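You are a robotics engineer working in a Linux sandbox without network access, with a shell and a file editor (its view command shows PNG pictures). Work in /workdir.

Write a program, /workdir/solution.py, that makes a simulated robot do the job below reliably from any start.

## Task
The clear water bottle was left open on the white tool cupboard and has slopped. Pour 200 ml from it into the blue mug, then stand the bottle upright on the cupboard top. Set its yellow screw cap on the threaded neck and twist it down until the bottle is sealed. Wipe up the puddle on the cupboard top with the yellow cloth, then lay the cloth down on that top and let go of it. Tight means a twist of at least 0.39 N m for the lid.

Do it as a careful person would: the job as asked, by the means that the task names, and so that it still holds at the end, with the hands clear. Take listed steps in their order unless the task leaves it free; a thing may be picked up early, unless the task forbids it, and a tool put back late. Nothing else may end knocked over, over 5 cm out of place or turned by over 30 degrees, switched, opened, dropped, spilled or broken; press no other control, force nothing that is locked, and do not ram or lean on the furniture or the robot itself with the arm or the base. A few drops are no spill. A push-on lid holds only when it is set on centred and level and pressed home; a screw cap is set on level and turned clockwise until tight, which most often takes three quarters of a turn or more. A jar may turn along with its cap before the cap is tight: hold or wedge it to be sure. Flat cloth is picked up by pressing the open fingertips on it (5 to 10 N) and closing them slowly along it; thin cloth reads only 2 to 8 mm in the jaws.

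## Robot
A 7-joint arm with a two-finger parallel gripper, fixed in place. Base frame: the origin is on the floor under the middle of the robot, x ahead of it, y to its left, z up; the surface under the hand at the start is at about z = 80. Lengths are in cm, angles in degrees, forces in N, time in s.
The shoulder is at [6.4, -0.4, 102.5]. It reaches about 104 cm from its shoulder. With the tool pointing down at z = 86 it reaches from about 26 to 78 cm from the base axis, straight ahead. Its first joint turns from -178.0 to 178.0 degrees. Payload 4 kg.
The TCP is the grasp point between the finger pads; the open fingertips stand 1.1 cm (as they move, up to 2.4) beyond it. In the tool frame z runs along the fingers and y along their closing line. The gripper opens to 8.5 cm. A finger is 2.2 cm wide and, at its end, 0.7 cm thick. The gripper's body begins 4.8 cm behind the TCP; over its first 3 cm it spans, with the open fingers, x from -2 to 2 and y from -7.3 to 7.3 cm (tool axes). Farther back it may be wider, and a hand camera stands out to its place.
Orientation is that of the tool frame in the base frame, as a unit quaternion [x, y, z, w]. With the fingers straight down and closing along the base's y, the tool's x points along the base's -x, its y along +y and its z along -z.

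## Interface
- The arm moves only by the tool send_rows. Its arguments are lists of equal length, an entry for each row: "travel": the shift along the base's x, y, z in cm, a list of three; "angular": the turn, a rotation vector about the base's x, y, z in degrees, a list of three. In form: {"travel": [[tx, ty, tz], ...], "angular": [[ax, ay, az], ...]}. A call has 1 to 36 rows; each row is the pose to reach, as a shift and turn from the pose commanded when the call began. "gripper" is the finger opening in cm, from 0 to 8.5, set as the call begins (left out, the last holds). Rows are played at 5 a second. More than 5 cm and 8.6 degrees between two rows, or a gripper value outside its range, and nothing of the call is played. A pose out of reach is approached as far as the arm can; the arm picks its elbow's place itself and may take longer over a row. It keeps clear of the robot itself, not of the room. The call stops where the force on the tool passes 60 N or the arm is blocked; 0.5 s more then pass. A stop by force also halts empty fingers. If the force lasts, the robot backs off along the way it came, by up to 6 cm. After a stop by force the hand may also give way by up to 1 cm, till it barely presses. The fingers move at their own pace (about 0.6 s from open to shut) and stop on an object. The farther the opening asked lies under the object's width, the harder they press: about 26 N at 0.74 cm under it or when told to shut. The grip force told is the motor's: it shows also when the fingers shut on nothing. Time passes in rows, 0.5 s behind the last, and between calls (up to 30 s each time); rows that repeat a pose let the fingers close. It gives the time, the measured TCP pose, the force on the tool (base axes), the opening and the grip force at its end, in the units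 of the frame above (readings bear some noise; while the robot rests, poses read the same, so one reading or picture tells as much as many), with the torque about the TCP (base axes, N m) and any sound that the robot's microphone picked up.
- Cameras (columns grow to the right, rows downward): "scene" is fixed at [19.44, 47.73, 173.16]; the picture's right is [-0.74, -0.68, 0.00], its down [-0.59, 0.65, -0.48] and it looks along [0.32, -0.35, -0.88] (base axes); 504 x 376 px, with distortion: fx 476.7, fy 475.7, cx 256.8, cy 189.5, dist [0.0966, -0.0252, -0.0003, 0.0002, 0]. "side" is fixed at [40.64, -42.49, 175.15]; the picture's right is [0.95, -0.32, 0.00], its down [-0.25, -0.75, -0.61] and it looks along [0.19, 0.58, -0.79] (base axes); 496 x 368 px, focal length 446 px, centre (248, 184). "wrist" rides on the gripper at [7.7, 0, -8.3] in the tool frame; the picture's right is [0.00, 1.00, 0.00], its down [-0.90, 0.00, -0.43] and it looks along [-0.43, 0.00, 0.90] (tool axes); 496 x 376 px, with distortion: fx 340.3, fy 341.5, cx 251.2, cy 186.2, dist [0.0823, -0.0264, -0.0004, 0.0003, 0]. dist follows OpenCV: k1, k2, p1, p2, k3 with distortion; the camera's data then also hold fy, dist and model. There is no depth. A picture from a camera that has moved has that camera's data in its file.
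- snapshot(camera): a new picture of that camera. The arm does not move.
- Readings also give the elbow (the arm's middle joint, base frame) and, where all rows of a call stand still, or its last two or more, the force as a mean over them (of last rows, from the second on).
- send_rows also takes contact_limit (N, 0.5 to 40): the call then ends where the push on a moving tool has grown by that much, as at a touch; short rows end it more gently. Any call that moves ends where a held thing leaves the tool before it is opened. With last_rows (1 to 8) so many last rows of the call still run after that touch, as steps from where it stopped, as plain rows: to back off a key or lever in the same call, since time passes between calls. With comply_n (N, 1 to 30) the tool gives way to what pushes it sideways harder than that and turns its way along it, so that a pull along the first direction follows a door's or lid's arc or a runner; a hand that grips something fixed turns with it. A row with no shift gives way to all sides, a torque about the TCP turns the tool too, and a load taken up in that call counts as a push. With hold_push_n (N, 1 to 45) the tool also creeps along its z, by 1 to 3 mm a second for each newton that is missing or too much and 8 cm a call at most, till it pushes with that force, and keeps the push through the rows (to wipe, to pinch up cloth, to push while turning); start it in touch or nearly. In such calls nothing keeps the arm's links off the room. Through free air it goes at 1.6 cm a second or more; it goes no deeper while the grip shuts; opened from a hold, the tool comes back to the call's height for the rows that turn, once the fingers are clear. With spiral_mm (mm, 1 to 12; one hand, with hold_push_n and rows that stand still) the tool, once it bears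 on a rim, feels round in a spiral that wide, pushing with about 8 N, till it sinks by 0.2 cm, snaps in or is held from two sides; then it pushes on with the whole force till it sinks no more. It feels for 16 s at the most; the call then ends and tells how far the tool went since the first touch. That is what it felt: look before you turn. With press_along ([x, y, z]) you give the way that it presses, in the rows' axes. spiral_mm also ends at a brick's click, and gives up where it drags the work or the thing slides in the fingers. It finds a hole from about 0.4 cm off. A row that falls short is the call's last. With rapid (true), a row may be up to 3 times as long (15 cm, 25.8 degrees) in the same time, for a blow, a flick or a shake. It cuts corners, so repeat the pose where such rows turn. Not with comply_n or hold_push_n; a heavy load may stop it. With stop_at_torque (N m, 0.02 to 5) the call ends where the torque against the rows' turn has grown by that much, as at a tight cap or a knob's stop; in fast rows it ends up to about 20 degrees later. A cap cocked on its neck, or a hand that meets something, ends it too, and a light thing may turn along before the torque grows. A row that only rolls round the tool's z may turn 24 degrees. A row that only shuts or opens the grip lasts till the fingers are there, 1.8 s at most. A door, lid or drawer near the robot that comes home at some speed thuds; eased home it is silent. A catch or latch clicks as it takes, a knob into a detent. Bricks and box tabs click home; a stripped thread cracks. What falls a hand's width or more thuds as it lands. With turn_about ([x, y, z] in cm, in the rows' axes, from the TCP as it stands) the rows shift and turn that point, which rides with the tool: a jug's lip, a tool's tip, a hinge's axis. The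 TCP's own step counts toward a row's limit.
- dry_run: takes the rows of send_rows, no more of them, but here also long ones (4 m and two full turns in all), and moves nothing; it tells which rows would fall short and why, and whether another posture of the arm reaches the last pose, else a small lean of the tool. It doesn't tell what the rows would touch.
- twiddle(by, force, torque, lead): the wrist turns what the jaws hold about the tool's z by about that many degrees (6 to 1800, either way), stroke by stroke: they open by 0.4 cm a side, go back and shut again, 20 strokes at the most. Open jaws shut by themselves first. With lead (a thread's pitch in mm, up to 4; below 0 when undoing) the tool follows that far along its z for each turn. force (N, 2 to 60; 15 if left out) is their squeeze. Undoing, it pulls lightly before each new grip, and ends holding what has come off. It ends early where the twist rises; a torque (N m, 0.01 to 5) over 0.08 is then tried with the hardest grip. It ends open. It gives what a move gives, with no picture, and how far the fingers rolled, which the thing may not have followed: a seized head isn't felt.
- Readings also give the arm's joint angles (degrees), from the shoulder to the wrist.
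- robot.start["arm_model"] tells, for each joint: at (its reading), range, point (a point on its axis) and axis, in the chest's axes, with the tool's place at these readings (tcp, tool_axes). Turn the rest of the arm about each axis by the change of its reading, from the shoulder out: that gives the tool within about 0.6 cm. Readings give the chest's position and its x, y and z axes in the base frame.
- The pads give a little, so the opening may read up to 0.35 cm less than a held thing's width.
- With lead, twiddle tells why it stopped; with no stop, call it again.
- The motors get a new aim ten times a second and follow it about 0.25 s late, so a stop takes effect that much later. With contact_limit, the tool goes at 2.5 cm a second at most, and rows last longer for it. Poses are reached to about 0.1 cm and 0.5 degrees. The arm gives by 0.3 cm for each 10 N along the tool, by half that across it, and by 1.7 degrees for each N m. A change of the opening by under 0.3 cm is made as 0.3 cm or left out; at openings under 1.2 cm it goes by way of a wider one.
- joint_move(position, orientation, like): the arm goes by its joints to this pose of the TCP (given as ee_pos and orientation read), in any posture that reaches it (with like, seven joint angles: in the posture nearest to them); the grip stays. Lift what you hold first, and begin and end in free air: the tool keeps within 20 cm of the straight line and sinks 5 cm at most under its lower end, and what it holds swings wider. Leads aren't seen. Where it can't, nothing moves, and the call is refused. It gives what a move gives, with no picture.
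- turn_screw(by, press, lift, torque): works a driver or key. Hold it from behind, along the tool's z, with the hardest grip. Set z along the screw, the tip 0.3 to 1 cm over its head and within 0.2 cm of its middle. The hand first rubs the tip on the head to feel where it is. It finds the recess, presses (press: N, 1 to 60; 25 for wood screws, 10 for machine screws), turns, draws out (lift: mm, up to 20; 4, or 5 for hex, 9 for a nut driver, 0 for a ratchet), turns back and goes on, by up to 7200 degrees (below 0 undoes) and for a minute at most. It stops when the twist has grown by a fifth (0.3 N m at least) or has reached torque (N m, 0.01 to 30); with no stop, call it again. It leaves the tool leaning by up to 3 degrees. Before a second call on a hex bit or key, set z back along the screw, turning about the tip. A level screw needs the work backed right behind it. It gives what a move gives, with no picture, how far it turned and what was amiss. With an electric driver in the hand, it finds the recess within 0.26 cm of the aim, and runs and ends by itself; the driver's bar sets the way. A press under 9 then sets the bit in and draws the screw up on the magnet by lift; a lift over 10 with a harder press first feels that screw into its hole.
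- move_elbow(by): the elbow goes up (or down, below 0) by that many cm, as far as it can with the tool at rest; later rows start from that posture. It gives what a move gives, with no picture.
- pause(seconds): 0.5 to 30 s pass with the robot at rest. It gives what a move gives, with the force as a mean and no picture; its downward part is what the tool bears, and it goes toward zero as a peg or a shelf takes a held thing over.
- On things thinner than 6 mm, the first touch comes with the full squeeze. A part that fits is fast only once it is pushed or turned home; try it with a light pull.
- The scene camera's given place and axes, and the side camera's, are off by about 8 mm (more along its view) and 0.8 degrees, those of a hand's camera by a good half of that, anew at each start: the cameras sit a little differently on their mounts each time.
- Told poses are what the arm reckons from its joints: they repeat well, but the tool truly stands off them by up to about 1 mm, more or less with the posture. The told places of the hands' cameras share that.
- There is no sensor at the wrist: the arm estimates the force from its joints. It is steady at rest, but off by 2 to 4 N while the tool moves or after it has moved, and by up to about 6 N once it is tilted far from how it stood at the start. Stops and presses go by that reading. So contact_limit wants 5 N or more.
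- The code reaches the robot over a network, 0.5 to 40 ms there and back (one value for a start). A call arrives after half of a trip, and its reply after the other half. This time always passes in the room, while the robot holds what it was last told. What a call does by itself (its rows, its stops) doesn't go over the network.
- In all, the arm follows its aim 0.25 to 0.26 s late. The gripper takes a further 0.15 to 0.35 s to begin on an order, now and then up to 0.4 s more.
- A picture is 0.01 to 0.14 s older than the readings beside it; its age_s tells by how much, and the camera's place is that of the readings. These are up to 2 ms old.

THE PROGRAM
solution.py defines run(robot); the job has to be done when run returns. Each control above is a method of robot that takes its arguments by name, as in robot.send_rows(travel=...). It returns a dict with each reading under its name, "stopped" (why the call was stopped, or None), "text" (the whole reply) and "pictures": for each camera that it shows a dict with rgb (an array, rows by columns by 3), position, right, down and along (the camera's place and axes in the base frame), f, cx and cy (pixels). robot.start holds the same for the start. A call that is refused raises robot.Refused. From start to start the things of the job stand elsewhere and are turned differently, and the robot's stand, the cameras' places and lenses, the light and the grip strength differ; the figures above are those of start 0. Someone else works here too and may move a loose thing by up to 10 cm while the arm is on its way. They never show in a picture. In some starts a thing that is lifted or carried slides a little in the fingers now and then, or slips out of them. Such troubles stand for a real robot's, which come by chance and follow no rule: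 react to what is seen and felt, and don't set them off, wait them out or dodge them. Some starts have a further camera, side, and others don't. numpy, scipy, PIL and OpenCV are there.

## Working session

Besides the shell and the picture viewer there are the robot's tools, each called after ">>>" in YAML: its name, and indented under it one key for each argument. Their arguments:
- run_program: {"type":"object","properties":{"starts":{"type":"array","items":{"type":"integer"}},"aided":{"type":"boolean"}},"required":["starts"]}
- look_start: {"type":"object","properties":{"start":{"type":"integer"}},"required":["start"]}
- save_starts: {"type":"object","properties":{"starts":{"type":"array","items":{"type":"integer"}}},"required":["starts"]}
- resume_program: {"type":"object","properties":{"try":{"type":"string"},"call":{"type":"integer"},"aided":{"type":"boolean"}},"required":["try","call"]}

Start 0 reads:
time: 0.0
ee_pos: [28.34, 24.71, 114.87]
orientation: [-0.001, 1.0, 0.0, 0.0]
force: [0.0, 0.0, 0.0]
wrist_torque: [0.0, 0.0, 0.0]
grip_width: 8.52
grasp_force: 0.1
joint angles: [47.4, 2.6, -0.2, 85.0, 0.0, 92.4, 132.4]
elbow: [7.72, 1.09, 144.5]
chest position: [0.01, -0.01, 102.49]
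chest axes: [[1.0, 0.0, 0.0], [0.0, 1.0, 0.0], [0.0, 0.0, 1.0]]
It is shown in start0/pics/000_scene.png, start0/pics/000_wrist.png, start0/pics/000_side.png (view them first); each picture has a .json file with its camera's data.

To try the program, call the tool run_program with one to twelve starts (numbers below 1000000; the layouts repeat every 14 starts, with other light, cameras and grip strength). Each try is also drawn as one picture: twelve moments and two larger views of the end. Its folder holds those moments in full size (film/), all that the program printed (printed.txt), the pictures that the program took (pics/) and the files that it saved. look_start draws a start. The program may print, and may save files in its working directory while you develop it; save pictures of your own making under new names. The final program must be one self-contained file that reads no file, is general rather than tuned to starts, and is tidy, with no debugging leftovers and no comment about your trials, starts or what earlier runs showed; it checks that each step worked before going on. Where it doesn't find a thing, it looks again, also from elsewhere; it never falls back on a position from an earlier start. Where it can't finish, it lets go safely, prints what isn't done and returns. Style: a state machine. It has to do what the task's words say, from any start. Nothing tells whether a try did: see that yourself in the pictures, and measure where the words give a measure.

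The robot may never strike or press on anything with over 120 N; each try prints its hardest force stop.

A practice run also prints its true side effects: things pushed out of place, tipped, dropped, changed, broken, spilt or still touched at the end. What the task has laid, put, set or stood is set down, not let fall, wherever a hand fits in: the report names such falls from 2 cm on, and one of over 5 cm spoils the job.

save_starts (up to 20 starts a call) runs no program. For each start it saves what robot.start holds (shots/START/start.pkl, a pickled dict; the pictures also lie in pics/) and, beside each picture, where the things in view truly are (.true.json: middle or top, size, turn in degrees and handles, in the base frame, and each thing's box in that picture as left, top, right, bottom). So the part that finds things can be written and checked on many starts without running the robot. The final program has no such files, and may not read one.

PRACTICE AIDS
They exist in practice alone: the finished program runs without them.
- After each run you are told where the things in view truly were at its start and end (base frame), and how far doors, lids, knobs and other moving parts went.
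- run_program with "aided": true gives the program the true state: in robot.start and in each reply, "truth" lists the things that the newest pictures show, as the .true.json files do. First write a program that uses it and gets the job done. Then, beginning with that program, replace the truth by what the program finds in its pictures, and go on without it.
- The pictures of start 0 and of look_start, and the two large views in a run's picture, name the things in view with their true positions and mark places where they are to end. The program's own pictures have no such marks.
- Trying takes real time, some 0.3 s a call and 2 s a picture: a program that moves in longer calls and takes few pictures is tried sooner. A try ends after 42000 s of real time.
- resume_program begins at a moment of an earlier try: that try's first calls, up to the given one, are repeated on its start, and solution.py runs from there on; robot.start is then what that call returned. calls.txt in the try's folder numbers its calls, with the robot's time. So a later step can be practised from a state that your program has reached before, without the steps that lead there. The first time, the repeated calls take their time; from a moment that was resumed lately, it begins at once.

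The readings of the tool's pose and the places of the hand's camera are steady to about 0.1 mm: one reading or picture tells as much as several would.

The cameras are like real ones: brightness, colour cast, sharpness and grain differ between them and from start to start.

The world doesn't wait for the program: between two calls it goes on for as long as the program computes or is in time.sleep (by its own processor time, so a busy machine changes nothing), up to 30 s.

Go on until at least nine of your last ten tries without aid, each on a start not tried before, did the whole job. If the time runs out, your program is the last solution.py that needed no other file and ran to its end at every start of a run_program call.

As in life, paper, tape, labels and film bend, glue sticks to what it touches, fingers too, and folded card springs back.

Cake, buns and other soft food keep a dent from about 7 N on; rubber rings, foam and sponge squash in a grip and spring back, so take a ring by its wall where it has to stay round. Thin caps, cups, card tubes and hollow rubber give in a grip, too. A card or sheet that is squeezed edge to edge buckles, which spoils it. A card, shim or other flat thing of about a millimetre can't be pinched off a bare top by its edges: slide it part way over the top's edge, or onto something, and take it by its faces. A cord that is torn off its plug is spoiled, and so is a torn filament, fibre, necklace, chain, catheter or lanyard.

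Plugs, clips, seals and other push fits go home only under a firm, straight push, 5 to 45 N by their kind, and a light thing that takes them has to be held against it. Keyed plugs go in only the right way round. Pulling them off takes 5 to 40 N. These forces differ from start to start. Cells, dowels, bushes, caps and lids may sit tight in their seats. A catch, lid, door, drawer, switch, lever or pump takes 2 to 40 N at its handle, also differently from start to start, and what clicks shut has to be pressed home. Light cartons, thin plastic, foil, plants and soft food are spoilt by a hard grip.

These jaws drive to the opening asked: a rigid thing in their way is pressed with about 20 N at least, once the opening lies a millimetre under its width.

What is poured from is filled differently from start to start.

```bash
cd /workdir; ls -laR . | head -50; nproc; free -g; python3 -c "import sys, numpy, scipy, cv2; print(sys.version, numpy.__version__, scipy.__version__, cv2.__version__)"; for f in start0/pics/*.json; do echo $f; cat $f; echo; done
```

```text
.:
total 16
drwxr-xr-x  4 agent agent 4096 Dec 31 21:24 .
drwxr-xr-x 22 root  root  4096 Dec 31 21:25 ..
drwxr-xr-x  2 agent agent 4096 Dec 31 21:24 pics
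drwxr-xr-x  3 agent agent 4096 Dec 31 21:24 start0

./pics:
total 8
drwxr-xr-x 2 agent agent 4096 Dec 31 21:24 .
drwxr-xr-x 4 agent agent 4096 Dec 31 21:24 ..

./start0:
total 12
drwxr-xr-x 3 agent agent 4096 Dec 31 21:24 .
drwxr-xr-x 4 agent agent 4096 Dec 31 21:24 ..
drwxr-xr-x 2 agent agent 4096 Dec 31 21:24 pics

./start0/pics:
total 784
drwxr-xr-x 2 agent agent   4096 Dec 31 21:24 .
drwxr-xr-x 3 agent agent   4096 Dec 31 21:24 ..
-rw-r--r-- 1 agent agent    274 Jan  1  1970 000_scene.json
-rw-r--r-- 1 agent agent 266079 Jan  1  1970 000_scene.png
-rw-r--r-- 1 agent agent    195 Jan  1  1970 000_side.json
-rw-r--r-- 1 agent agent 265384 Jan  1  1970 000_side.png
-rw-r--r-- 1 agent agent    273 Jan  1  1970 000_wrist.json
-rw-r--r-- 1 agent agent 249382 Jan  1  1970 000_wrist.png
2
               total        used        free      shared  buff/cache   available
Mem:               3           0           3           0           0           3
Swap:              0           0           0
3.13.15 (main, Aug  5 2026, 12:25:43) [GCC 15.3.0] 2.3.5 1.16.1 4.12.0
start0/pics/000_scene.json
{"position": [19.44, 47.73, 173.16], "right": [-0.7378, -0.675, 0.0], "down": [-0.5924, 0.6475, -0.4795], "along": [0.3236, -0.3538, -0.8776], "f": 476.7, "cx": 256.8, "cy": 189.5, "fy": 475.7, "dist": [0.0966, -0.0252, -0.0003, 0.0002, 0], "model": "radial", "age_s": 0.05}
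start0/pics/000_side.json
{"position": [40.64, -42.49, 175.15], "right": [0.9479, -0.3185, 0.0], "down": [-0.252, -0.7498, -0.6118], "along": [0.1949, 0.5799, -0.791], "f": 445.5, "cx": 248.0, "cy": 184.0, "age_s": 0.048}
start0/pics/000_wrist.json
{"position": [20.68, 24.73, 123.14], "right": [-0.0022, 1.0, -0.0002], "down": [0.9026, 0.0021, 0.4304], "along": [0.4304, 0.0008, -0.9026], "f": 340.3, "cx": 251.2, "cy": 186.2, "fy": 341.5, "dist": [0.0823, -0.0264, -0.0004, 0.0003, 0], "model": "radial", "age_s": 0.047}
```

View /workdir/start0/pics/000_scene.png

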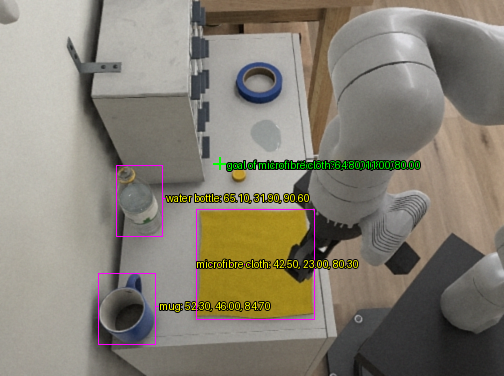

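View /workdir/start0/pics/000_wrist.png

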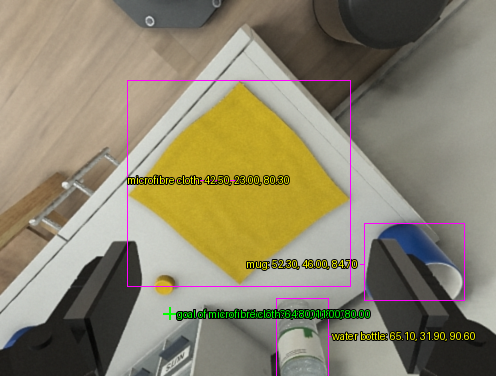

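View /workdir/start0/pics/000_side.png

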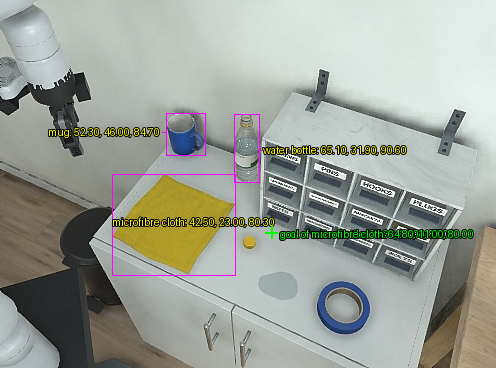

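>>> save_starts:
  starts: [0,1,2,3,4,5,6,7,8,9,10,11,12,13,14,15,16,17,18,19]

```text
shots/0: start.pkl, pics/000_scene.true.json, pics/000_wrist.true.json, pics/000_side.true.json
shots/1: start.pkl, pics/000_scene.true.json, pics/000_wrist.true.json, pics/000_side.true.json
shots/2: start.pkl, pics/000_scene.true.json, pics/000_wrist.true.json, pics/000_side.true.json
shots/3: start.pkl, pics/000_scene.true.json, pics/000_wrist.true.json, pics/000_side.true.json
shots/4: start.pkl, pics/000_scene.true.json, pics/000_wrist.true.json, pics/000_side.true.json
shots/5: start.pkl, pics/000_scene.true.json, pics/000_wrist.true.json, pics/000_side.true.json
shots/6: start.pkl, pics/000_scene.true.json, pics/000_wrist.true.json, pics/000_side.true.json
shots/7: start.pkl, pics/000_scene.true.json, pics/000_wrist.true.json, pics/000_side.true.json
shots/8: start.pkl, pics/000_scene.true.json, pics/000_wrist.true.json, pics/000_side.true.json
shots/9: start.pkl, pics/000_scene.true.json, pics/000_wrist.true.json, pics/000_side.true.json
shots/10: start.pkl, pics/000_scene.true.json, pics/000_wrist.true.json, pics/000_side.true.json
shots/11: start.pkl, pics/000_scene.true.json, pics/000_wrist.true.json, pics/000_side.true.json
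shots/12: start.pkl, pics/000_scene.true.json, pics/000_wrist.true.json, pics/000_side.true.json
shots/13: start.pkl, pics/000_scene.true.json, pics/000_wrist.true.json, pics/000_side.true.json
shots/14: start.pkl, pics/000_scene.true.json, pics/000_wrist.true.json, pics/000_side.true.json
shots/15: start.pkl, pics/000_scene.true.json, pics/000_wrist.true.json, pics/000_side.true.json
shots/16: start.pkl, pics/000_scene.true.json, pics/000_wrist.true.json, pics/000_side.true.json
shots/17: start.pkl, pics/000_scene.true.json, pics/000_wrist.true.json, pics/000_side.true.json
shots/18: start.pkl, pics/000_scene.true.json, pics/000_wrist.true.json, pics/000_side.true.json
shots/19: start.pkl, pics/000_scene.true.json, pics/000_wrist.true.json, pics/000_side.true.json
```

```bash
cd /workdir; ls -R shots/0; cat shots/0/pics/*.true.json; python3 -c "
import pickle
d=pickle.load(open('shots/0/start.pkl','rb'))
for k,v in d.items():
    if k=='pictures':
        for c,p in v.items(): print(c,{a:(b if a!='rgb' else b.shape) for a,b in p.items()})
    else: print(k,':',v)
"
```

```text
shots/0:
pics
start.pkl

shots/0/pics:
000_scene.json
000_scene.png
000_scene.true.json
000_side.json
000_side.png
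000_side.true.json
000_wrist.json
000_wrist.png
000_wrist.true.json
{"time_s": 0.0, "things": [{"name": "water bottle", "centre": [65.1, 31.9, 90.6], "size": [6.4, 6.4, 21.3], "yaw": 70.0, "tilt": 0, "foot_top_z": [80.0, 101.3], "box": [116, 165, 162, 236]}, {"name": "mug", "centre": [52.3, 46.0, 84.7], "size": [11.6, 7.8, 9.5], "yaw": -53.0, "tilt": 0, "foot_top_z": [80.0, 89.5], "handles": [[55.5, 41.7, 85.5]], "box": [98, 273, 155, 344]}, {"name": "tool cupboard top", "top": [64.8, 11.0, 80.0], "size": [79.0, 39.0], "yaw": -45.0}, {"name": "microfibre cloth", "centre": [42.5, 23.0, 80.3], "corners": [[42.4, 7.2, 80.3], [58.9, 22.7, 80.5], [43.4, 38.9, 80.3], [27.0, 23.4, 80.4]], "top_z": 80.5, "own_corners": [[58.9, 22.7, 80.5], [43.4, 38.9, 80.3], [27.0, 23.4, 80.4], [42.4, 7.2, 80.3]], "lies_open": 1.0, "box": [196, 209, 314, 319]}]}{"time_s": 0.0, "things": [{"name": "water bottle", "centre": [65.1, 31.9, 90.6], "size": [6.4, 6.4, 21.3], "yaw": 70.0, "tilt": 0, "foot_top_z": [80.0, 101.3], "box": [234, 114, 259, 182]}, {"name": "mug", "centre": [52.3, 46.0, 84.7], "size": [11.6, 7.8, 9.5], "yaw": -53.0, "tilt": 0, "foot_top_z": [80.0, 89.5], "handles": [[55.5, 41.7, 85.5]], "box": [166, 113, 205, 155]}, {"name": "tool cupboard top", "top": [64.8, 11.0, 80.0], "size": [79.0, 39.0], "yaw": -45.0}, {"name": "microfibre cloth", "centre": [42.5, 23.0, 80.3], "corners": [[42.4, 7.2, 80.3], [58.9, 22.7, 80.5], [43.4, 38.9, 80.3], [27.0, 23.4, 80.4]], "top_z": 80.5, "own_corners": [[58.9, 22.7, 80.5], [43.4, 38.9, 80.3], [27.0, 23.4, 80.4], [42.4, 7.2, 80.3]], "lies_open": 1.0, "box": [112, 174, 235, 275]}]}{"time_s": 0.0, "things": [{"name": "water bottle", "centre": [65.1, 31.9, 90.6], "size": [6.4, 6.4, 21.3], "yaw": 70.0, "tilt": 0, "foot_top_z": [80.0, 101.3], "box":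 [276, 298, 328, 378]}, {"name": "mug", "centre": [52.3, 46.0, 84.7], "size": [11.6, 7.8, 9.5], "yaw": -53.0, "tilt": 0, "foot_top_z": [80.0, 89.5], "handles": [[55.5, 41.7, 85.5]], "box": [364, 223, 464, 300]}, {"name": "tool cupboard top", "top": [64.8, 11.0, 80.0], "size": [79.0, 39.0], "yaw": -45.0}, {"name": "microfibre cloth", "centre": [42.5, 23.0, 80.3], "corners": [[42.4, 7.2, 80.3], [58.9, 22.7, 80.5], [43.4, 38.9, 80.3], [27.0, 23.4, 80.4]], "top_z": 80.5, "own_corners": [[58.9, 22.7, 80.5], [43.4, 38.9, 80.3], [27.0, 23.4, 80.4], [42.4, 7.2, 80.3]], "lies_open": 1.0, "box": [127, 80, 350, 286]}]}stopped : None
text : time: 0.0
ee_pos: [28.34, 24.71, 114.87]
orientation: [-0.001, 1.0, 0.0, 0.0]
force: [0.0, 0.0, 0.0]
wrist_torque: [0.0, 0.0, 0.0]
grip_width: 8.52
grasp_force: 0.1
joint angles: [47.4, 2.6, -0.2, 85.0, 0.0, 92.4, 132.4]
elbow: [7.72, 1.09, 144.5]
chest position: [0.01, -0.01, 102.49]
chest axes: [[1.0, 0.0, 0.0], [0.0, 1.0, 0.0], [0.0, 0.0, 1.0]]
time : 0.0
ee_pos : [28.34, 24.71, 114.87]
orientation : [-0.001, 1.0, 0.0, 0.0]
force : [0.0, 0.0, 0.0]
wrist_torque : [0.0, 0.0, 0.0]
grip_width : 8.52
grasp_force : 0.1
joint angles : [47.4, 2.6, -0.2, 85.0, 0.0, 92.4, 132.4]
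elbow : [7.72, 1.09, 144.5]
chest position : [0.01, -0.01, 102.49]
chest axes : [[1.0, 0.0, 0.0], [0.0, 1.0, 0.0], [0.0, 0.0, 1.0]]
scene {'position': array([ 19.44,  47.73, 173.16]), 'right': array([-0.7378, -0.675 ,  0.    ]), 'down': array([-0.5924,  0.6475, -0.4795]), 'along': array([ 0.3236, -0.3538, -0.8776]), 'f': 476.7, 'cx': 256.8, 'cy': 189.5, 'fy': 475.7, 'dist': array([ 0.0966, -0.0252, -0.0003,  0.0002,  0.    ]), 'model': 'radial', 'age_s': 0.05, 'rgb': (376, 504, 3)}
wrist {'position': array([ 20.68,  24.73, 123.14]), 'right': array([-2.2e-03,  1.0e+00, -2.0e-04]), 'down': array([0.9026, 0.0021, 0.4304]), 'along': array([ 4.304e-01,  8.000e-04, -9.026e-01]), 'f': 340.3, 'cx': 251.2, 'cy': 186.2, 'fy': 341.5, 'dist': array([ 0.0823, -0.0264, -0.0004,  0.0003,  0.    ]), 'model': 'radial', 'age_s': 0.047, 'rgb': (376, 496, 3)}
side {'position': array([ 40.64, -42.49, 175.15]), 'right': array([ 0.9479, -0.3185,  0.    ]), 'down': array([-0.252 , -0.7498, -0.6118]), 'along': array([ 0.1949,  0.5799, -0.791 ]), 'f': 445.5, 'cx': 248.0, 'cy': 184.0, 'age_s': 0.048, 'rgb': (368, 496, 3)}
arm_model : {'at': [47.43, 2.63, -0.23, 85.01, 0.02, 92.42, 132.42], 'range': [[-175.0, 175.0], [-126.0, 126.0], [-175.0, 175.0], [2.0, 145.0], [-175.0, 175.0], [-117.0, 117.0], [-175.0, 175.0]], 'point': [[6.0, 0.0, -12.84], [6.4, -0.36, 0.0], [7.52, -0.08, 21.02], [7.7, 1.06, 42.03], [21.25, 16.88, 42.89], [28.37, 24.71, 43.33], [28.35, 24.71, 26.58]], 'axis': [[0.0, 0.0, 1.0], [-0.7365, 0.6765, 0.0], [-0.031, -0.0338, -0.9989], [-0.7392, 0.6735, 0.0002], [-0.673, -0.7385, -0.0413], [-0.7392, 0.6735, -0.0001], [0.0005, 0.0007, 1.0]], 'slides': [False, False, False, False, False, False, False], 'tcp': [28.34, 24.7, 12.38], 'tool_axes': [[-1.0, -0.0015, 0.0005], [-0.0015, 1.0, -0.0007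], [-0.0005, -0.0007, -1.0]]}
```

```bash
cd /workdir; mkdir -p dev view; cat > dev/sheet.py <<'E'
import pickle, json, numpy as np, cv2, sys
def load(s):
    return pickle.load(open(f'/workdir/shots/{s}/start.pkl','rb'))
def truth(s):
    out={}
    for c in ('scene','wrist','side'):
        try: t=json.load(open(f'/workdir/shots/{s}/pics/000_{c}.true.json'))
        except Exception: continue
        for th in t['things']: out.setdefault(th['name'],th)
    return out
if __name__=='__main__':
  for s in range(20):
    d=load(s); t=truth(s)
    print(s,d['ee_pos'],d['orientation'],d['chest position'],list(d['pictures']), np.round(d['pictures']['scene']['position']))
    for n,th in t.items(): print('    ',n,{k:v for k,v in th.items() if k not in('name','box','own_corners')})
  for g in range(0,20,4):
    rows=[]
    for s in range(g,g+4):
        d=load(s); ims=[]
        for c in ('scene','wrist','side'):
            im=np.zeros((400,520,3),np.uint8)
            if c in d['pictures']:
                r=d['pictures'][c]['rgb']; im[:min(400,r.shape[0]),:min(520,r.shape[1])]=r[:400,:520]
            cv2.putText(im,f'{s} {c}',(5,20),0,0.6,(255,0,0),2)
            ims.append(im)
        rows.append(np.hstack(ims))
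    cv2.imwrite(f'/workdir/view/sheet{g}.png',np.vstack(rows)[...,::-1])
E
python3 dev/sheet.py
```

```text
0 [28.34, 24.71, 114.87] [-0.001, 1.0, 0.0, 0.0] [0.01, -0.01, 102.49] ['scene', 'wrist', 'side'] [ 19.  48. 173.]
     water bottle {'centre': [65.1, 31.9, 90.6], 'size': [6.4, 6.4, 21.3], 'yaw': 70.0, 'tilt': 0, 'foot_top_z': [80.0, 101.3]}
     mug {'centre': [52.3, 46.0, 84.7], 'size': [11.6, 7.8, 9.5], 'yaw': -53.0, 'tilt': 0, 'foot_top_z': [80.0, 89.5], 'handles': [[55.5, 41.7, 85.5]]}
     tool cupboard top {'top': [64.8, 11.0, 80.0], 'size': [79.0, 39.0], 'yaw': -45.0}
     microfibre cloth {'centre': [42.5, 23.0, 80.3], 'corners': [[42.4, 7.2, 80.3], [58.9, 22.7, 80.5], [43.4, 38.9, 80.3], [27.0, 23.4, 80.4]], 'top_z': 80.5, 'lies_open': 1.0}
1 [38.7, 21.24, 112.4] [0.0, 1.0, 0.0, 0.0] [-0.01, -0.01, 102.48] ['scene', 'wrist', 'side'] [ 34. -63. 203.]
     water bottle {'centre': [65.7, 32.0, 90.6], 'size': [6.4, 6.4, 21.3], 'yaw': -65.0, 'tilt': 0, 'foot_top_z': [80.0, 101.3]}
     mug {'centre': [52.6, 42.4, 84.7], 'size': [11.6, 7.8, 9.5], 'yaw': 0.0, 'tilt': 0, 'foot_top_z': [80.0, 89.5], 'handles': [[58.0, 42.4, 85.5]]}
     tool cupboard top {'top': [64.8, 11.0, 80.0], 'size': [79.0, 39.0], 'yaw': -45.0}
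     microfibre cloth {'centre': [42.5, 23.0, 80.3], 'corners': [[42.4, 7.2, 80.3], [58.9, 22.7, 80.5], [43.4, 38.9, 80.3], [27.0, 23.4, 80.4]], 'top_z': 80.5, 'lies_open': 1.0}
     top left parts cabinet drawer {'centre': [72.5, 18.2, 103.4], 'handles': [[66.6, 12.3, 105.1]], 'moves': 'slides', 'axis': [-0.71, -0.71, 0.0], 'now': 0.0, 'shut_open': [0.0, 12.5]}
     middle left parts cabinet drawer {'centre': [72.5, 18.2, 93.7], 'handles': [[66.6, 12.3, 95.4]], 'moves': 'slides', 'axis': [-0.71, -0.71, 0.0], 'now': 0.0, 'shut_open': [0.0, 12.5]}
     lid {'centre': [58.7, 10.6, 80.6], 'size': [3.2, 3.2, 1.3], 'yaw': 135.0, 'tilt': 0, 'foot_top_z': [80.0, 81.3]}
     top second parts cabinet drawer {'centre': [79.4, 11.3, 103.4], 'handles': [[73.5, 5.4, 105.1]], 'moves': 'slides', 'axis': [-0.71, -0.71, 0.0], 'now': 0.0, 'shut_open': [0.0, 12.5]}
     bottom left parts cabinet drawer {'centre': [72.5, 18.2, 84.0], 'handles': [[66.6, 12.3, 85.6]], 'moves': 'slides', 'axis': [-0.71, -0.71, 0.0], 'now': 0.0, 'shut_open': [0.0, 12.5]}
2 [36.78, 8.13, 121.69] [0.001, 1.0, 0.001, 0.001] [-0.0, -0.02, 102.49] ['scene', 'wrist', 'side'] [ 31. -67. 152.]
     water bottle {'centre': [88.0, 18.0, 90.6], 'size': [6.4, 6.4, 21.3], 'yaw': 70.0, 'tilt': 0, 'foot_top_z': [80.0, 101.3]}
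     mug {'centre': [73.5, 34.3, 84.7], 'size': [11.6, 7.8, 9.5], 'yaw': -71.0, 'tilt': 0, 'foot_top_z': [80.0, 89.5], 'handles': [[75.2, 29.2, 85.5]]}
     tool cupboard top {'top': [86.0, 4.0, 80.0], 'size': [79.0, 39.0], 'yaw': -45.0}
     microfibre cloth {'centre': [63.7, 15.9, 80.3], 'corners': [[63.6, 0.1, 80.3], [80.1, 15.7, 80.5], [64.6, 31.9, 80.3], [48.2, 16.3, 80.4]], 'top_z': 80.5, 'lies_open': 1.0}
3 [37.53, 3.19, 118.74] [0.002, 1.0, 0.0, 0.001] [0.01, -0.0, 102.46] ['scene', 'wrist', 'side'] [-19.  79. 179.]
     water bottle {'centre': [60.6, 31.2, 90.6], 'size': [6.4, 6.4, 21.3], 'yaw': -95.0, 'tilt': 0, 'foot_top_z': [80.0, 101.3]}
     mug {'centre': [47.4, 46.4, 84.7], 'size': [11.6, 7.8, 9.5], 'yaw': -9.0, 'tilt': 0, 'foot_top_z': [80.0, 89.5], 'handles': [[52.7, 45.5, 85.5]]}
     tool cupboard top {'top': [61.2, 14.6, 80.0], 'size': [79.0, 39.0], 'yaw': -45.0}
     microfibre cloth {'centre': [39.0, 26.5, 80.3], 'corners': [[38.9, 10.7, 80.3], [55.3, 26.3, 80.5], [39.9, 42.5, 80.3], [23.4, 26.9, 80.4]], 'top_z': 80.5, 'lies_open': 1.0}
     top left parts cabinet drawer {'centre': [69.0, 21.7, 103.4], 'handles': [[63.1, 15.8, 105.1]], 'moves': 'slides', 'axis': [-0.71, -0.71, 0.0], 'now': 0.0, 'shut_open': [0.0, 12.5]}
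     top second parts cabinet drawer {'centre': [75.9, 14.8, 103.4], 'handles': [[70.0, 8.9, 105.1]], 'moves': 'slides', 'axis': [-0.71, -0.71, 0.0], 'now': 0.0, 'shut_open': [0.0, 12.5]}
     lid {'centre': [55.2, 14.1, 80.6], 'size': [3.2, 3.2, 1.3], 'yaw': 135.0, 'tilt': 0, 'foot_top_z': [80.0, 81.3]}
     nut {'centre': [68.2, 19.2, 91.3], 'size': [1.9, 1.6, 0.8], 'yaw': -110.0, 'tilt': 0, 'foot_top_z': [90.9, 91.7]}
     middle left parts cabinet drawer {'centre': [69.0, 21.7, 93.7], 'handles': [[63.1, 15.8, 95.4]], 'moves': 'slides', 'axis': [-0.71, -0.71, 0.0], 'now': 0.0, 'shut_open': [0.0, 12.5]}
4 [39.08, 24.23, 114.7] [0.002, 1.0, -0.001, 0.0] [-0.0, 0.01, 102.48] ['scene', 'wrist', 'side'] [ 29. -72. 148.]
     water bottle {'centre': [57.6, 32.0, 90.6], 'size': [6.4, 6.4, 21.3], 'yaw': 70.0, 'tilt': 0, 'foot_top_z': [80.0, 101.3]}
     mug {'centre': [44.0, 38.8, 84.7], 'size': [11.6, 7.8, 9.5], 'yaw': 140.0, 'tilt': 0, 'foot_top_z': [80.0, 89.5], 'handles': [[39.9, 42.2, 85.5]]}
     tool cupboard top {'top': [61.2, 7.5, 80.0], 'size': [79.0, 39.0], 'yaw': -45.0}
     microfibre cloth {'centre': [39.0, 19.4, 80.3], 'corners': [[38.9, 3.7, 80.3], [55.3, 19.2, 80.5], [39.9, 35.4, 80.3], [23.4, 19.9, 80.4]], 'top_z': 80.5, 'lies_open': 1.0}
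     top left parts cabinet drawer {'centre': [69.0, 14.6, 103.4], 'handles': [[63.1, 8.7, 105.1]], 'moves': 'slides', 'axis': [-0.71, -0.71, 0.0], 'now': 0.0, 'shut_open': [0.0, 12.5]}
     middle left parts cabinet drawer {'centre': [69.0, 14.6, 93.7], 'handles': [[63.1, 8.7, 95.4]], 'moves': 'slides', 'axis': [-0.71, -0.71, 0.0], 'now': 0.0, 'shut_open': [0.0, 12.5]}
     nut {'centre': [68.2, 12.1, 91.3], 'size': [1.9, 1.6, 0.8], 'yaw': -110.0, 'tilt': 0, 'foot_top_z': [90.9, 91.7]}
     lid {'centre': [55.2, 7.1, 80.6], 'size': [3.2, 3.2, 1.3], 'yaw': 135.0, 'tilt': 0, 'foot_top_z': [80.0, 81.3]}
     top second parts cabinet drawer {'centre': [75.9, 7.8, 103.4], 'handles': [[70.0, 1.9, 105.1]], 'moves': 'slides', 'axis': [-0.71, -0.71, 0.0], 'now': 0.0, 'shut_open': [0.0, 12.5]}
     bottom left parts cabinet drawer {'centre': [69.0, 14.6, 84.0], 'handles': [[63.1, 8.7, 85.6]], 'moves': 'slides', 'axis': [-0.71, -0.71, 0.0], 'now': 0.0, 'shut_open': [0.0, 12.5]}
5 [19.57, 32.11, 112.42] [-0.001, 1.0, 0.0, 0.0] [-0.01, -0.0, 102.47] ['scene', 'wrist', 'side'] [ 40. -82. 189.]
     water bottle {'centre': [59.0, 33.6, 90.6], 'size': [6.4, 6.4, 21.3], 'yaw': 63.0, 'tilt': 0, 'foot_top_z': [80.0, 101.3]}
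     mug {'centre': [51.3, 46.3, 84.7], 'size': [11.6, 7.8, 9.5], 'yaw': -18.0, 'tilt': 0, 'foot_top_z': [80.0, 89.5], 'handles': [[56.4, 44.6, 85.5]]}
     tool cupboard top {'top': [64.8, 11.0, 80.0], 'size': [79.0, 39.0], 'yaw': -45.0}
     microfibre cloth {'centre': [42.5, 23.0, 80.3], 'corners': [[42.4, 7.2, 80.3], [58.9, 22.7, 80.5], [43.4, 38.9, 80.3], [27.0, 23.4, 80.4]], 'top_z': 80.5, 'lies_open': 1.0}
6 [43.2, -9.25, 116.66] [0.0, 1.0, 0.0, 0.001] [0.02, 0.0, 102.48] ['scene', 'wrist', 'side'] [ -2.  33. 163.]
     water bottle {'centre': [61.9, 21.5, 90.6], 'size': [6.4, 6.4, 21.3], 'yaw': 62.0, 'tilt': 0, 'foot_top_z': [80.0, 101.3]}
     mug {'centre': [53.3, 30.9, 84.7], 'size': [11.6, 7.8, 9.5], 'yaw': -69.0, 'tilt': 0, 'foot_top_z': [80.0, 89.5], 'handles': [[55.3, 25.9, 85.5]]}
     tool cupboard top {'top': [64.8, 4.0, 80.0], 'size': [79.0, 39.0], 'yaw': -45.0}
     microfibre cloth {'centre': [42.5, 15.9, 80.3], 'corners': [[42.4, 0.1, 80.3], [58.9, 15.7, 80.5], [43.4, 31.9, 80.3], [27.0, 16.3, 80.4]], 'top_z': 80.5, 'lies_open': 1.0}
     top left parts cabinet drawer {'centre': [72.5, 11.1, 103.4], 'handles': [[66.6, 5.2, 105.1]], 'moves': 'slides', 'axis': [-0.71, -0.71, 0.0], 'now': 0.0, 'shut_open': [0.0, 12.5]}
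     top second parts cabinet drawer {'centre': [79.4, 4.2, 103.4], 'handles': [[73.5, -1.7, 105.1]], 'moves': 'slides', 'axis': [-0.71, -0.71, 0.0], 'now': 0.0, 'shut_open': [0.0, 12.5]}
     lid {'centre': [58.7, 3.5, 80.6], 'size': [3.2, 3.2, 1.3], 'yaw': 135.0, 'tilt': 0, 'foot_top_z': [80.0, 81.3]}
     nut {'centre': [71.7, 8.6, 91.3], 'size': [1.9, 1.6, 0.8], 'yaw': -110.0, 'tilt': 0, 'foot_top_z': [90.9, 91.7]}
     middle left parts cabinet drawer {'centre': [72.5, 11.1, 93.7], 'handles': [[66.6, 5.2, 95.4]], 'moves': 'slides', 'axis': [-0.71, -0.71, 0.0], 'now': 0.0, 'shut_open': [0.0, 12.5]}
     middle second parts cabinet drawer {'centre': [79.4, 4.2, 93.7], 'handles': [[73.5, -1.7, 95.4]], 'moves': 'slides', 'axis': [-0.71, -0.71, 0.0], 'now': 0.0, 'shut_open': [0.0, 12.5]}
7 [22.53, 30.25, 112.43] [0.001, 1.0, 0.001, 0.001] [-0.0, 0.0, 102.48] ['scene', 'wrist', 'side'] [ 46. -47. 171.]
     water bottle {'centre': [63.5, 32.7, 90.6], 'size': [6.4, 6.4, 21.3], 'yaw': -74.0, 'tilt': 0, 'foot_top_z': [80.0, 101.3]}
     mug {'centre': [47.7, 44.2, 84.7], 'size': [11.6, 7.8, 9.5], 'yaw': 158.0, 'tilt': 0, 'foot_top_z': [80.0, 89.5], 'handles': [[42.7, 46.2, 85.5]]}
     tool cupboard top {'top': [61.2, 14.6, 80.0], 'size': [79.0, 39.0], 'yaw': -45.0}
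     microfibre cloth {'centre': [39.0, 26.5, 80.3], 'corners': [[38.9, 10.7, 80.3], [55.3, 26.3, 80.5], [39.9, 42.5, 80.3], [23.4, 26.9, 80.4]], 'top_z': 80.5, 'lies_open': 1.0}
8 [3.62, 37.46, 112.43] [0.0, 1.0, 0.001, 0.0] [-0.01, -0.0, 102.48] ['scene', 'wrist', 'side'] [ 65. -39. 157.]
     water bottle {'centre': [53.9, 62.9, 90.6], 'size': [6.4, 6.4, 21.3], 'yaw': 49.0, 'tilt': 0, 'foot_top_z': [80.0, 101.3]}
     mug {'centre': [29.5, 62.6, 84.7], 'size': [11.6, 7.8, 9.5], 'yaw': 140.0, 'tilt': 0, 'foot_top_z': [80.0, 89.5], 'handles': [[25.4, 66.1, 85.5]]}
     tool cupboard top {'top': [63.0, 48.6, 80.0], 'size': [79.0, 39.0], 'yaw': 0.0}
     microfibre cloth {'centre': [38.8, 41.3, 80.3], 'corners': [[49.9, 30.1, 80.3], [50.6, 52.7, 80.5], [28.2, 53.2, 80.3], [27.5, 30.6, 80.4]], 'top_z': 80.5, 'lies_open': 1.0}
9 [35.03, 13.68, 114.77] [0.0, 1.0, 0.0, 0.0] [0.01, -0.0, 102.49] ['scene', 'wrist', 'side'] [  3.  75. 187.]
     water bottle {'centre': [68.8, 23.1, 90.6], 'size': [6.4, 6.4, 21.3], 'yaw': 165.0, 'tilt': 0, 'foot_top_z': [80.0, 101.3]}
     mug {'centre': [55.4, 35.4, 84.7], 'size': [11.6, 7.8, 9.5], 'yaw': 131.0, 'tilt': 0, 'foot_top_z': [80.0, 89.5], 'handles': [[51.9, 39.5, 85.5]]}
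     tool cupboard top {'top': [68.3, 7.5, 80.0], 'size': [79.0, 39.0], 'yaw': -45.0}
     microfibre cloth {'centre': [46.0, 19.4, 80.3], 'corners': [[46.0, 3.7, 80.3], [62.4, 19.2, 80.5], [46.9, 35.4, 80.3], [30.5, 19.9, 80.4]], 'top_z': 80.5, 'lies_open': 1.0}
     top left parts cabinet drawer {'centre': [76.1, 14.6, 103.4], 'handles': [[70.2, 8.7, 105.1]], 'moves': 'slides', 'axis': [-0.71, -0.71, 0.0], 'now': 0.0, 'shut_open': [0.0, 12.5]}
     lid {'centre': [62.2, 7.1, 80.6], 'size': [3.2, 3.2, 1.3], 'yaw': 135.0, 'tilt': 0, 'foot_top_z': [80.0, 81.3]}
10 [21.01, 38.46, 112.39] [-0.001, 1.0, 0.0, 0.0] [0.01, 0.0, 102.48] ['scene', 'wrist', 'side'] [ 45. -94. 184.]
     water bottle {'centre': [61.9, 24.9, 90.6], 'size': [6.4, 6.4, 21.3], 'yaw': 119.0, 'tilt': 0, 'foot_top_z': [80.0, 101.3]}
     mug {'centre': [49.4, 40.4, 84.7], 'size': [11.6, 7.8, 9.5], 'yaw': -30.0, 'tilt': 0, 'foot_top_z': [80.0, 89.5], 'handles': [[54.0, 37.8, 85.5]]}
     tool cupboard top {'top': [61.2, 7.5, 80.0], 'size': [79.0, 39.0], 'yaw': -45.0}
     microfibre cloth {'centre': [39.0, 19.4, 80.3], 'corners': [[38.9, 3.7, 80.3], [55.3, 19.2, 80.5], [39.9, 35.4, 80.3], [23.4, 19.9, 80.4]], 'top_z': 80.5, 'lies_open': 1.0}
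11 [45.74, -7.23, 112.4] [0.0, 1.0, 0.0, 0.0] [-0.0, -0.0, 102.5] ['scene', 'wrist', 'side'] [-23.  69. 178.]
     water bottle {'centre': [58.9, 29.6, 90.6], 'size': [6.4, 6.4, 21.3], 'yaw': 167.0, 'tilt': 0, 'foot_top_z': [80.0, 101.3]}
     mug {'centre': [45.4, 40.3, 84.7], 'size': [11.6, 7.8, 9.5], 'yaw': -76.0, 'tilt': 0, 'foot_top_z': [80.0, 89.5], 'handles': [[46.7, 35.1, 85.5]]}
     tool cupboard top {'top': [61.2, 7.5, 80.0], 'size': [79.0, 39.0], 'yaw': -45.0}
     microfibre cloth {'centre': [39.0, 19.4, 80.3], 'corners': [[38.9, 3.7, 80.3], [55.3, 19.2, 80.5], [39.9, 35.4, 80.3], [23.4, 19.9, 80.4]], 'top_z': 80.5, 'lies_open': 1.0}
     top left parts cabinet drawer {'centre': [69.0, 14.6, 103.4], 'handles': [[63.1, 8.7, 105.1]], 'moves': 'slides', 'axis': [-0.71, -0.71, 0.0], 'now': 0.0, 'shut_open': [0.0, 12.5]}
     top second parts cabinet drawer {'centre': [75.9, 7.8, 103.4], 'handles': [[70.0, 1.9, 105.1]], 'moves': 'slides', 'axis': [-0.71, -0.71, 0.0], 'now': 0.0, 'shut_open': [0.0, 12.5]}
     lid {'centre': [55.2, 7.1, 80.6], 'size': [3.2, 3.2, 1.3], 'yaw': 135.0, 'tilt': 0, 'foot_top_z': [80.0, 81.3]}
     middle left parts cabinet drawer {'centre': [69.0, 14.6, 93.7], 'handles': [[63.1, 8.7, 95.4]], 'moves': 'slides', 'axis': [-0.71, -0.71, 0.0], 'now': 0.0, 'shut_open': [0.0, 12.5]}
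     washer {'centre': [75.0, 5.2, 91.0], 'size': [2.4, 2.4, 0.3], 'yaw': -110.0, 'tilt': 0, 'foot_top_z': [90.9, 91.2]}
     middle second parts cabinet drawer {'centre': [75.9, 7.8, 93.7], 'handles': [[70.0, 1.9, 95.4]], 'moves': 'slides', 'axis': [-0.71, -0.71, 0.0], 'now': 0.0, 'shut_open': [0.0, 12.5]}
     top third parts cabinet drawer {'centre': [82.7, 0.9, 103.4], 'handles': [[76.8, -5.0, 105.1]], 'moves': 'slides', 'axis': [-0.71, -0.71, 0.0], 'now': 0.0, 'shut_open': [0.0, 12.5]}
     masking tape {'centre': [69.3, -15.6, 81.2], 'size': [11.2, 11.2, 2.5], 'yaw': 135.0, 'tilt': 0, 'foot_top_z': [80.0, 82.5]}
     middle third parts cabinet drawer {'centre': [82.7, 0.9, 93.7], 'handles': [[76.8, -5.0, 95.4]], 'moves': 'slides', 'axis': [-0.71, -0.71, 0.0], 'now': 0.0, 'shut_open': [0.0, 12.5]}
     bottom left parts cabinet drawer {'centre': [69.0, 14.6, 84.0], 'handles': [[63.1, 8.7, 85.6]], 'moves': 'slides', 'axis': [-0.71, -0.71, 0.0], 'now': 0.0, 'shut_open': [0.0, 12.5]}
     nut {'centre': [68.2, 12.1, 81.6], 'size': [1.9, 1.6, 0.8], 'yaw': -110.0, 'tilt': 0, 'foot_top_z': [81.2, 82.0]}
12 [36.89, 27.43, 116.83] [0.0, 1.0, -0.001, 0.001] [0.01, 0.01, 102.47] ['scene', 'wrist', 'side'] [-11.  41. 149.]
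     water bottle {'centre': [66.9, 33.7, 90.6], 'size': [6.4, 6.4, 21.3], 'yaw': -79.0, 'tilt': 0, 'foot_top_z': [80.0, 101.3]}
     mug {'centre': [51.1, 48.4, 84.7], 'size': [11.6, 7.8, 9.5], 'yaw': 36.0, 'tilt': 0, 'foot_top_z': [80.0, 89.5], 'handles': [[55.4, 51.6, 85.5]]}
     tool cupboard top {'top': [68.3, 14.6, 80.0], 'size': [79.0, 39.0], 'yaw': -45.0}
     microfibre cloth {'centre': [46.0, 26.5, 80.3], 'corners': [[46.0, 10.7, 80.3], [62.4, 26.3, 80.5], [46.9, 42.5, 80.3], [30.5, 26.9, 80.4]], 'top_z': 80.5, 'lies_open': 1.0}
     top left parts cabinet drawer {'centre': [76.1, 21.7, 103.4], 'handles': [[70.2, 15.8, 105.1]], 'moves': 'slides', 'axis': [-0.71, -0.71, 0.0], 'now': 0.0, 'shut_open': [0.0, 12.5]}
13 [43.25, 15.65, 112.39] [0.0, 1.0, 0.0, 0.0] [0.02, 0.02, 102.46] ['scene', 'wrist', 'side'] [ 51. -65. 157.]
     water bottle {'centre': [63.3, 32.6, 90.6], 'size': [6.4, 6.4, 21.3], 'yaw': -7.0, 'tilt': 0, 'foot_top_z': [80.0, 101.3]}
     mug {'centre': [50.0, 43.0, 84.7], 'size': [11.6, 7.8, 9.5], 'yaw': 149.0, 'tilt': 0, 'foot_top_z': [80.0, 89.5], 'handles': [[45.4, 45.7, 85.5]]}
     tool cupboard top {'top': [64.8, 11.0, 80.0], 'size': [79.0, 39.0], 'yaw': -45.0}
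     microfibre cloth {'centre': [42.5, 23.0, 80.3], 'corners': [[42.4, 7.2, 80.3], [58.9, 22.7, 80.5], [43.4, 38.9, 80.3], [27.0, 23.4, 80.4]], 'top_z': 80.5, 'lies_open': 1.0}
     top left parts cabinet drawer {'centre': [72.5, 18.2, 103.4], 'handles': [[66.6, 12.3, 105.1]], 'moves': 'slides', 'axis': [-0.71, -0.71, 0.0], 'now': 0.0, 'shut_open': [0.0, 12.5]}
     middle left parts cabinet drawer {'centre': [72.5, 18.2, 93.7], 'handles': [[66.6, 12.3, 95.4]], 'moves': 'slides', 'axis': [-0.71, -0.71, 0.0], 'now': 0.0, 'shut_open': [0.0, 12.5]}
     nut {'centre': [71.7, 15.6, 91.3], 'size': [1.9, 1.6, 0.8], 'yaw': -110.0, 'tilt': 0, 'foot_top_z': [90.9, 91.7]}
     lid {'centre': [58.7, 10.6, 80.6], 'size': [3.2, 3.2, 1.3], 'yaw': 135.0, 'tilt': 0, 'foot_top_z': [80.0, 81.3]}
     top second parts cabinet drawer {'centre': [79.4, 11.3, 103.4], 'handles': [[73.5, 5.4, 105.1]], 'moves': 'slides', 'axis': [-0.71, -0.71, 0.0], 'now': 0.0, 'shut_open': [0.0, 12.5]}
     bottom left parts cabinet drawer {'centre': [72.5, 18.2, 84.0], 'handles': [[66.6, 12.3, 85.6]], 'moves': 'slides', 'axis': [-0.71, -0.71, 0.0], 'now': 0.0, 'shut_open': [0.0, 12.5]}
     middle second parts cabinet drawer {'centre': [79.4, 11.3, 93.7], 'handles': [[73.5, 5.4, 95.4]], 'moves': 'slides', 'axis': [-0.71, -0.71, 0.0], 'now': 0.0, 'shut_open': [0.0, 12.5]}
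     washer {'centre': [78.6, 8.8, 91.0], 'size': [2.4, 2.4, 0.3], 'yaw': -110.0, 'tilt': 0, 'foot_top_z': [90.9, 91.2]}
14 [26.35, 26.85, 112.35] [0.0, 1.0, 0.0, 0.0] [-0.01, -0.02, 102.47] ['scene', 'wrist', 'side'] [ 53. -57. 166.]
     water bottle {'centre': [65.1, 31.9, 90.6], 'size': [6.4, 6.4, 21.3], 'yaw': 70.0, 'tilt': 0, 'foot_top_z': [80.0, 101.3]}
     mug {'centre': [52.3, 46.0, 84.7], 'size': [11.6, 7.8, 9.5], 'yaw': -53.0, 'tilt': 0, 'foot_top_z': [80.0, 89.5], 'handles': [[55.5, 41.7, 85.5]]}
     tool cupboard top {'top': [64.8, 11.0, 80.0], 'size': [79.0, 39.0], 'yaw': -45.0}
     microfibre cloth {'centre': [42.5, 23.0, 80.3], 'corners': [[42.4, 7.2, 80.3], [58.9, 22.7, 80.5], [43.4, 38.9, 80.3], [27.0, 23.4, 80.4]], 'top_z': 80.5, 'lies_open': 1.0}
15 [26.71, 26.51, 115.73] [0.0, 1.0, 0.0, 0.0] [0.0, -0.03, 102.5] ['scene', 'wrist', 'side'] [ 44. -73. 145.]
     water bottle {'centre': [65.7, 32.0, 90.6], 'size': [6.4, 6.4, 21.3], 'yaw': -65.0, 'tilt': 0, 'foot_top_z': [80.0, 101.3]}
     mug {'centre': [52.6, 42.4, 84.7], 'size': [11.6, 7.8, 9.5], 'yaw': 0.0, 'tilt': 0, 'foot_top_z': [80.0, 89.5], 'handles': [[58.0, 42.4, 85.5]]}
     tool cupboard top {'top': [64.8, 11.0, 80.0], 'size': [79.0, 39.0], 'yaw': -45.0}
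     microfibre cloth {'centre': [42.5, 23.0, 80.3], 'corners': [[42.4, 7.2, 80.3], [58.9, 22.7, 80.5], [43.4, 38.9, 80.3], [27.0, 23.4, 80.4]], 'top_z': 80.5, 'lies_open': 1.0}
16 [44.52, -11.59, 112.41] [0.0, 1.0, 0.0, 0.0] [0.0, -0.0, 102.47] ['scene', 'wrist', 'side'] [ 14.  49. 156.]
     water bottle {'centre': [88.0, 18.0, 90.6], 'size': [6.4, 6.4, 21.3], 'yaw': 70.0, 'tilt': 0, 'foot_top_z': [80.0, 101.3]}
     mug {'centre': [73.5, 34.3, 84.7], 'size': [11.6, 7.8, 9.5], 'yaw': -71.0, 'tilt': 0, 'foot_top_z': [80.0, 89.5], 'handles': [[75.2, 29.2, 85.5]]}
     tool cupboard top {'top': [86.0, 4.0, 80.0], 'size': [79.0, 39.0], 'yaw': -45.0}
     microfibre cloth {'centre': [63.7, 15.9, 80.3], 'corners': [[63.6, 0.1, 80.3], [80.1, 15.7, 80.5], [64.6, 31.9, 80.3], [48.2, 16.3, 80.4]], 'top_z': 80.5, 'lies_open': 1.0}
17 [35.33, -12.92, 117.67] [0.0, 1.0, 0.001, -0.001] [0.01, 0.02, 102.47] ['scene', 'wrist', 'side'] [-29.  80. 171.]
     water bottle {'centre': [60.6, 31.2, 90.6], 'size': [6.4, 6.4, 21.3], 'yaw': -95.0, 'tilt': 0, 'foot_top_z': [80.0, 101.3]}
     mug {'centre': [47.4, 46.4, 84.7], 'size': [11.6, 7.8, 9.5], 'yaw': -9.0, 'tilt': 0, 'foot_top_z': [80.0, 89.5], 'handles': [[52.7, 45.5, 85.5]]}
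     tool cupboard top {'top': [61.2, 14.6, 80.0], 'size': [79.0, 39.0], 'yaw': -45.0}
     microfibre cloth {'centre': [39.0, 26.5, 80.3], 'corners': [[38.9, 10.7, 80.3], [55.3, 26.3, 80.5], [39.9, 42.5, 80.3], [23.4, 26.9, 80.4]], 'top_z': 80.5, 'lies_open': 1.0}
18 [27.39, 25.73, 112.38] [0.0, 1.0, 0.0, 0.0] [0.0, 0.01, 102.47] ['scene', 'wrist', 'side'] [ 71. -53. 172.]
     water bottle {'centre': [57.6, 32.0, 90.6], 'size': [6.4, 6.4, 21.3], 'yaw': 70.0, 'tilt': 0, 'foot_top_z': [80.0, 101.3]}
     mug {'centre': [44.0, 38.8, 84.7], 'size': [11.6, 7.8, 9.5], 'yaw': 140.0, 'tilt': 0, 'foot_top_z': [80.0, 89.5], 'handles': [[39.9, 42.2, 85.5]]}
     tool cupboard top {'top': [61.2, 7.5, 80.0], 'size': [79.0, 39.0], 'yaw': -45.0}
     microfibre cloth {'centre': [39.0, 19.4, 80.3], 'corners': [[38.9, 3.7, 80.3], [55.3, 19.2, 80.5], [39.9, 35.4, 80.3], [23.4, 19.9, 80.4]], 'top_z': 80.5, 'lies_open': 1.0}
     top left parts cabinet drawer {'centre': [69.0, 14.6, 103.4], 'handles': [[63.1, 8.7, 105.1]], 'moves': 'slides', 'axis': [-0.71, -0.71, 0.0], 'now': 0.0, 'shut_open': [0.0, 12.5]}
19 [17.94, 33.05, 118.63] [0.0, 1.0, 0.0, 0.0] [0.0, 0.0, 102.49] ['scene', 'wrist', 'side'] [ 73. -58. 167.]
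     water bottle {'centre': [59.0, 33.6, 90.6], 'size': [6.4, 6.4, 21.3], 'yaw': 63.0, 'tilt': 0, 'foot_top_z': [80.0, 101.3]}
     mug {'centre': [51.3, 46.3, 84.7], 'size': [11.6, 7.8, 9.5], 'yaw': -18.0, 'tilt': 0, 'foot_top_z': [80.0, 89.5], 'handles': [[56.4, 44.6, 85.5]]}
     tool cupboard top {'top': [64.8, 11.0, 80.0], 'size': [79.0, 39.0], 'yaw': -45.0}
     microfibre cloth {'centre': [42.5, 23.0, 80.3], 'corners': [[42.4, 7.2, 80.3], [58.9, 22.7, 80.5], [43.4, 38.9, 80.3], [27.0, 23.4, 80.4]], 'top_z': 80.5, 'lies_open': 1.0}
```

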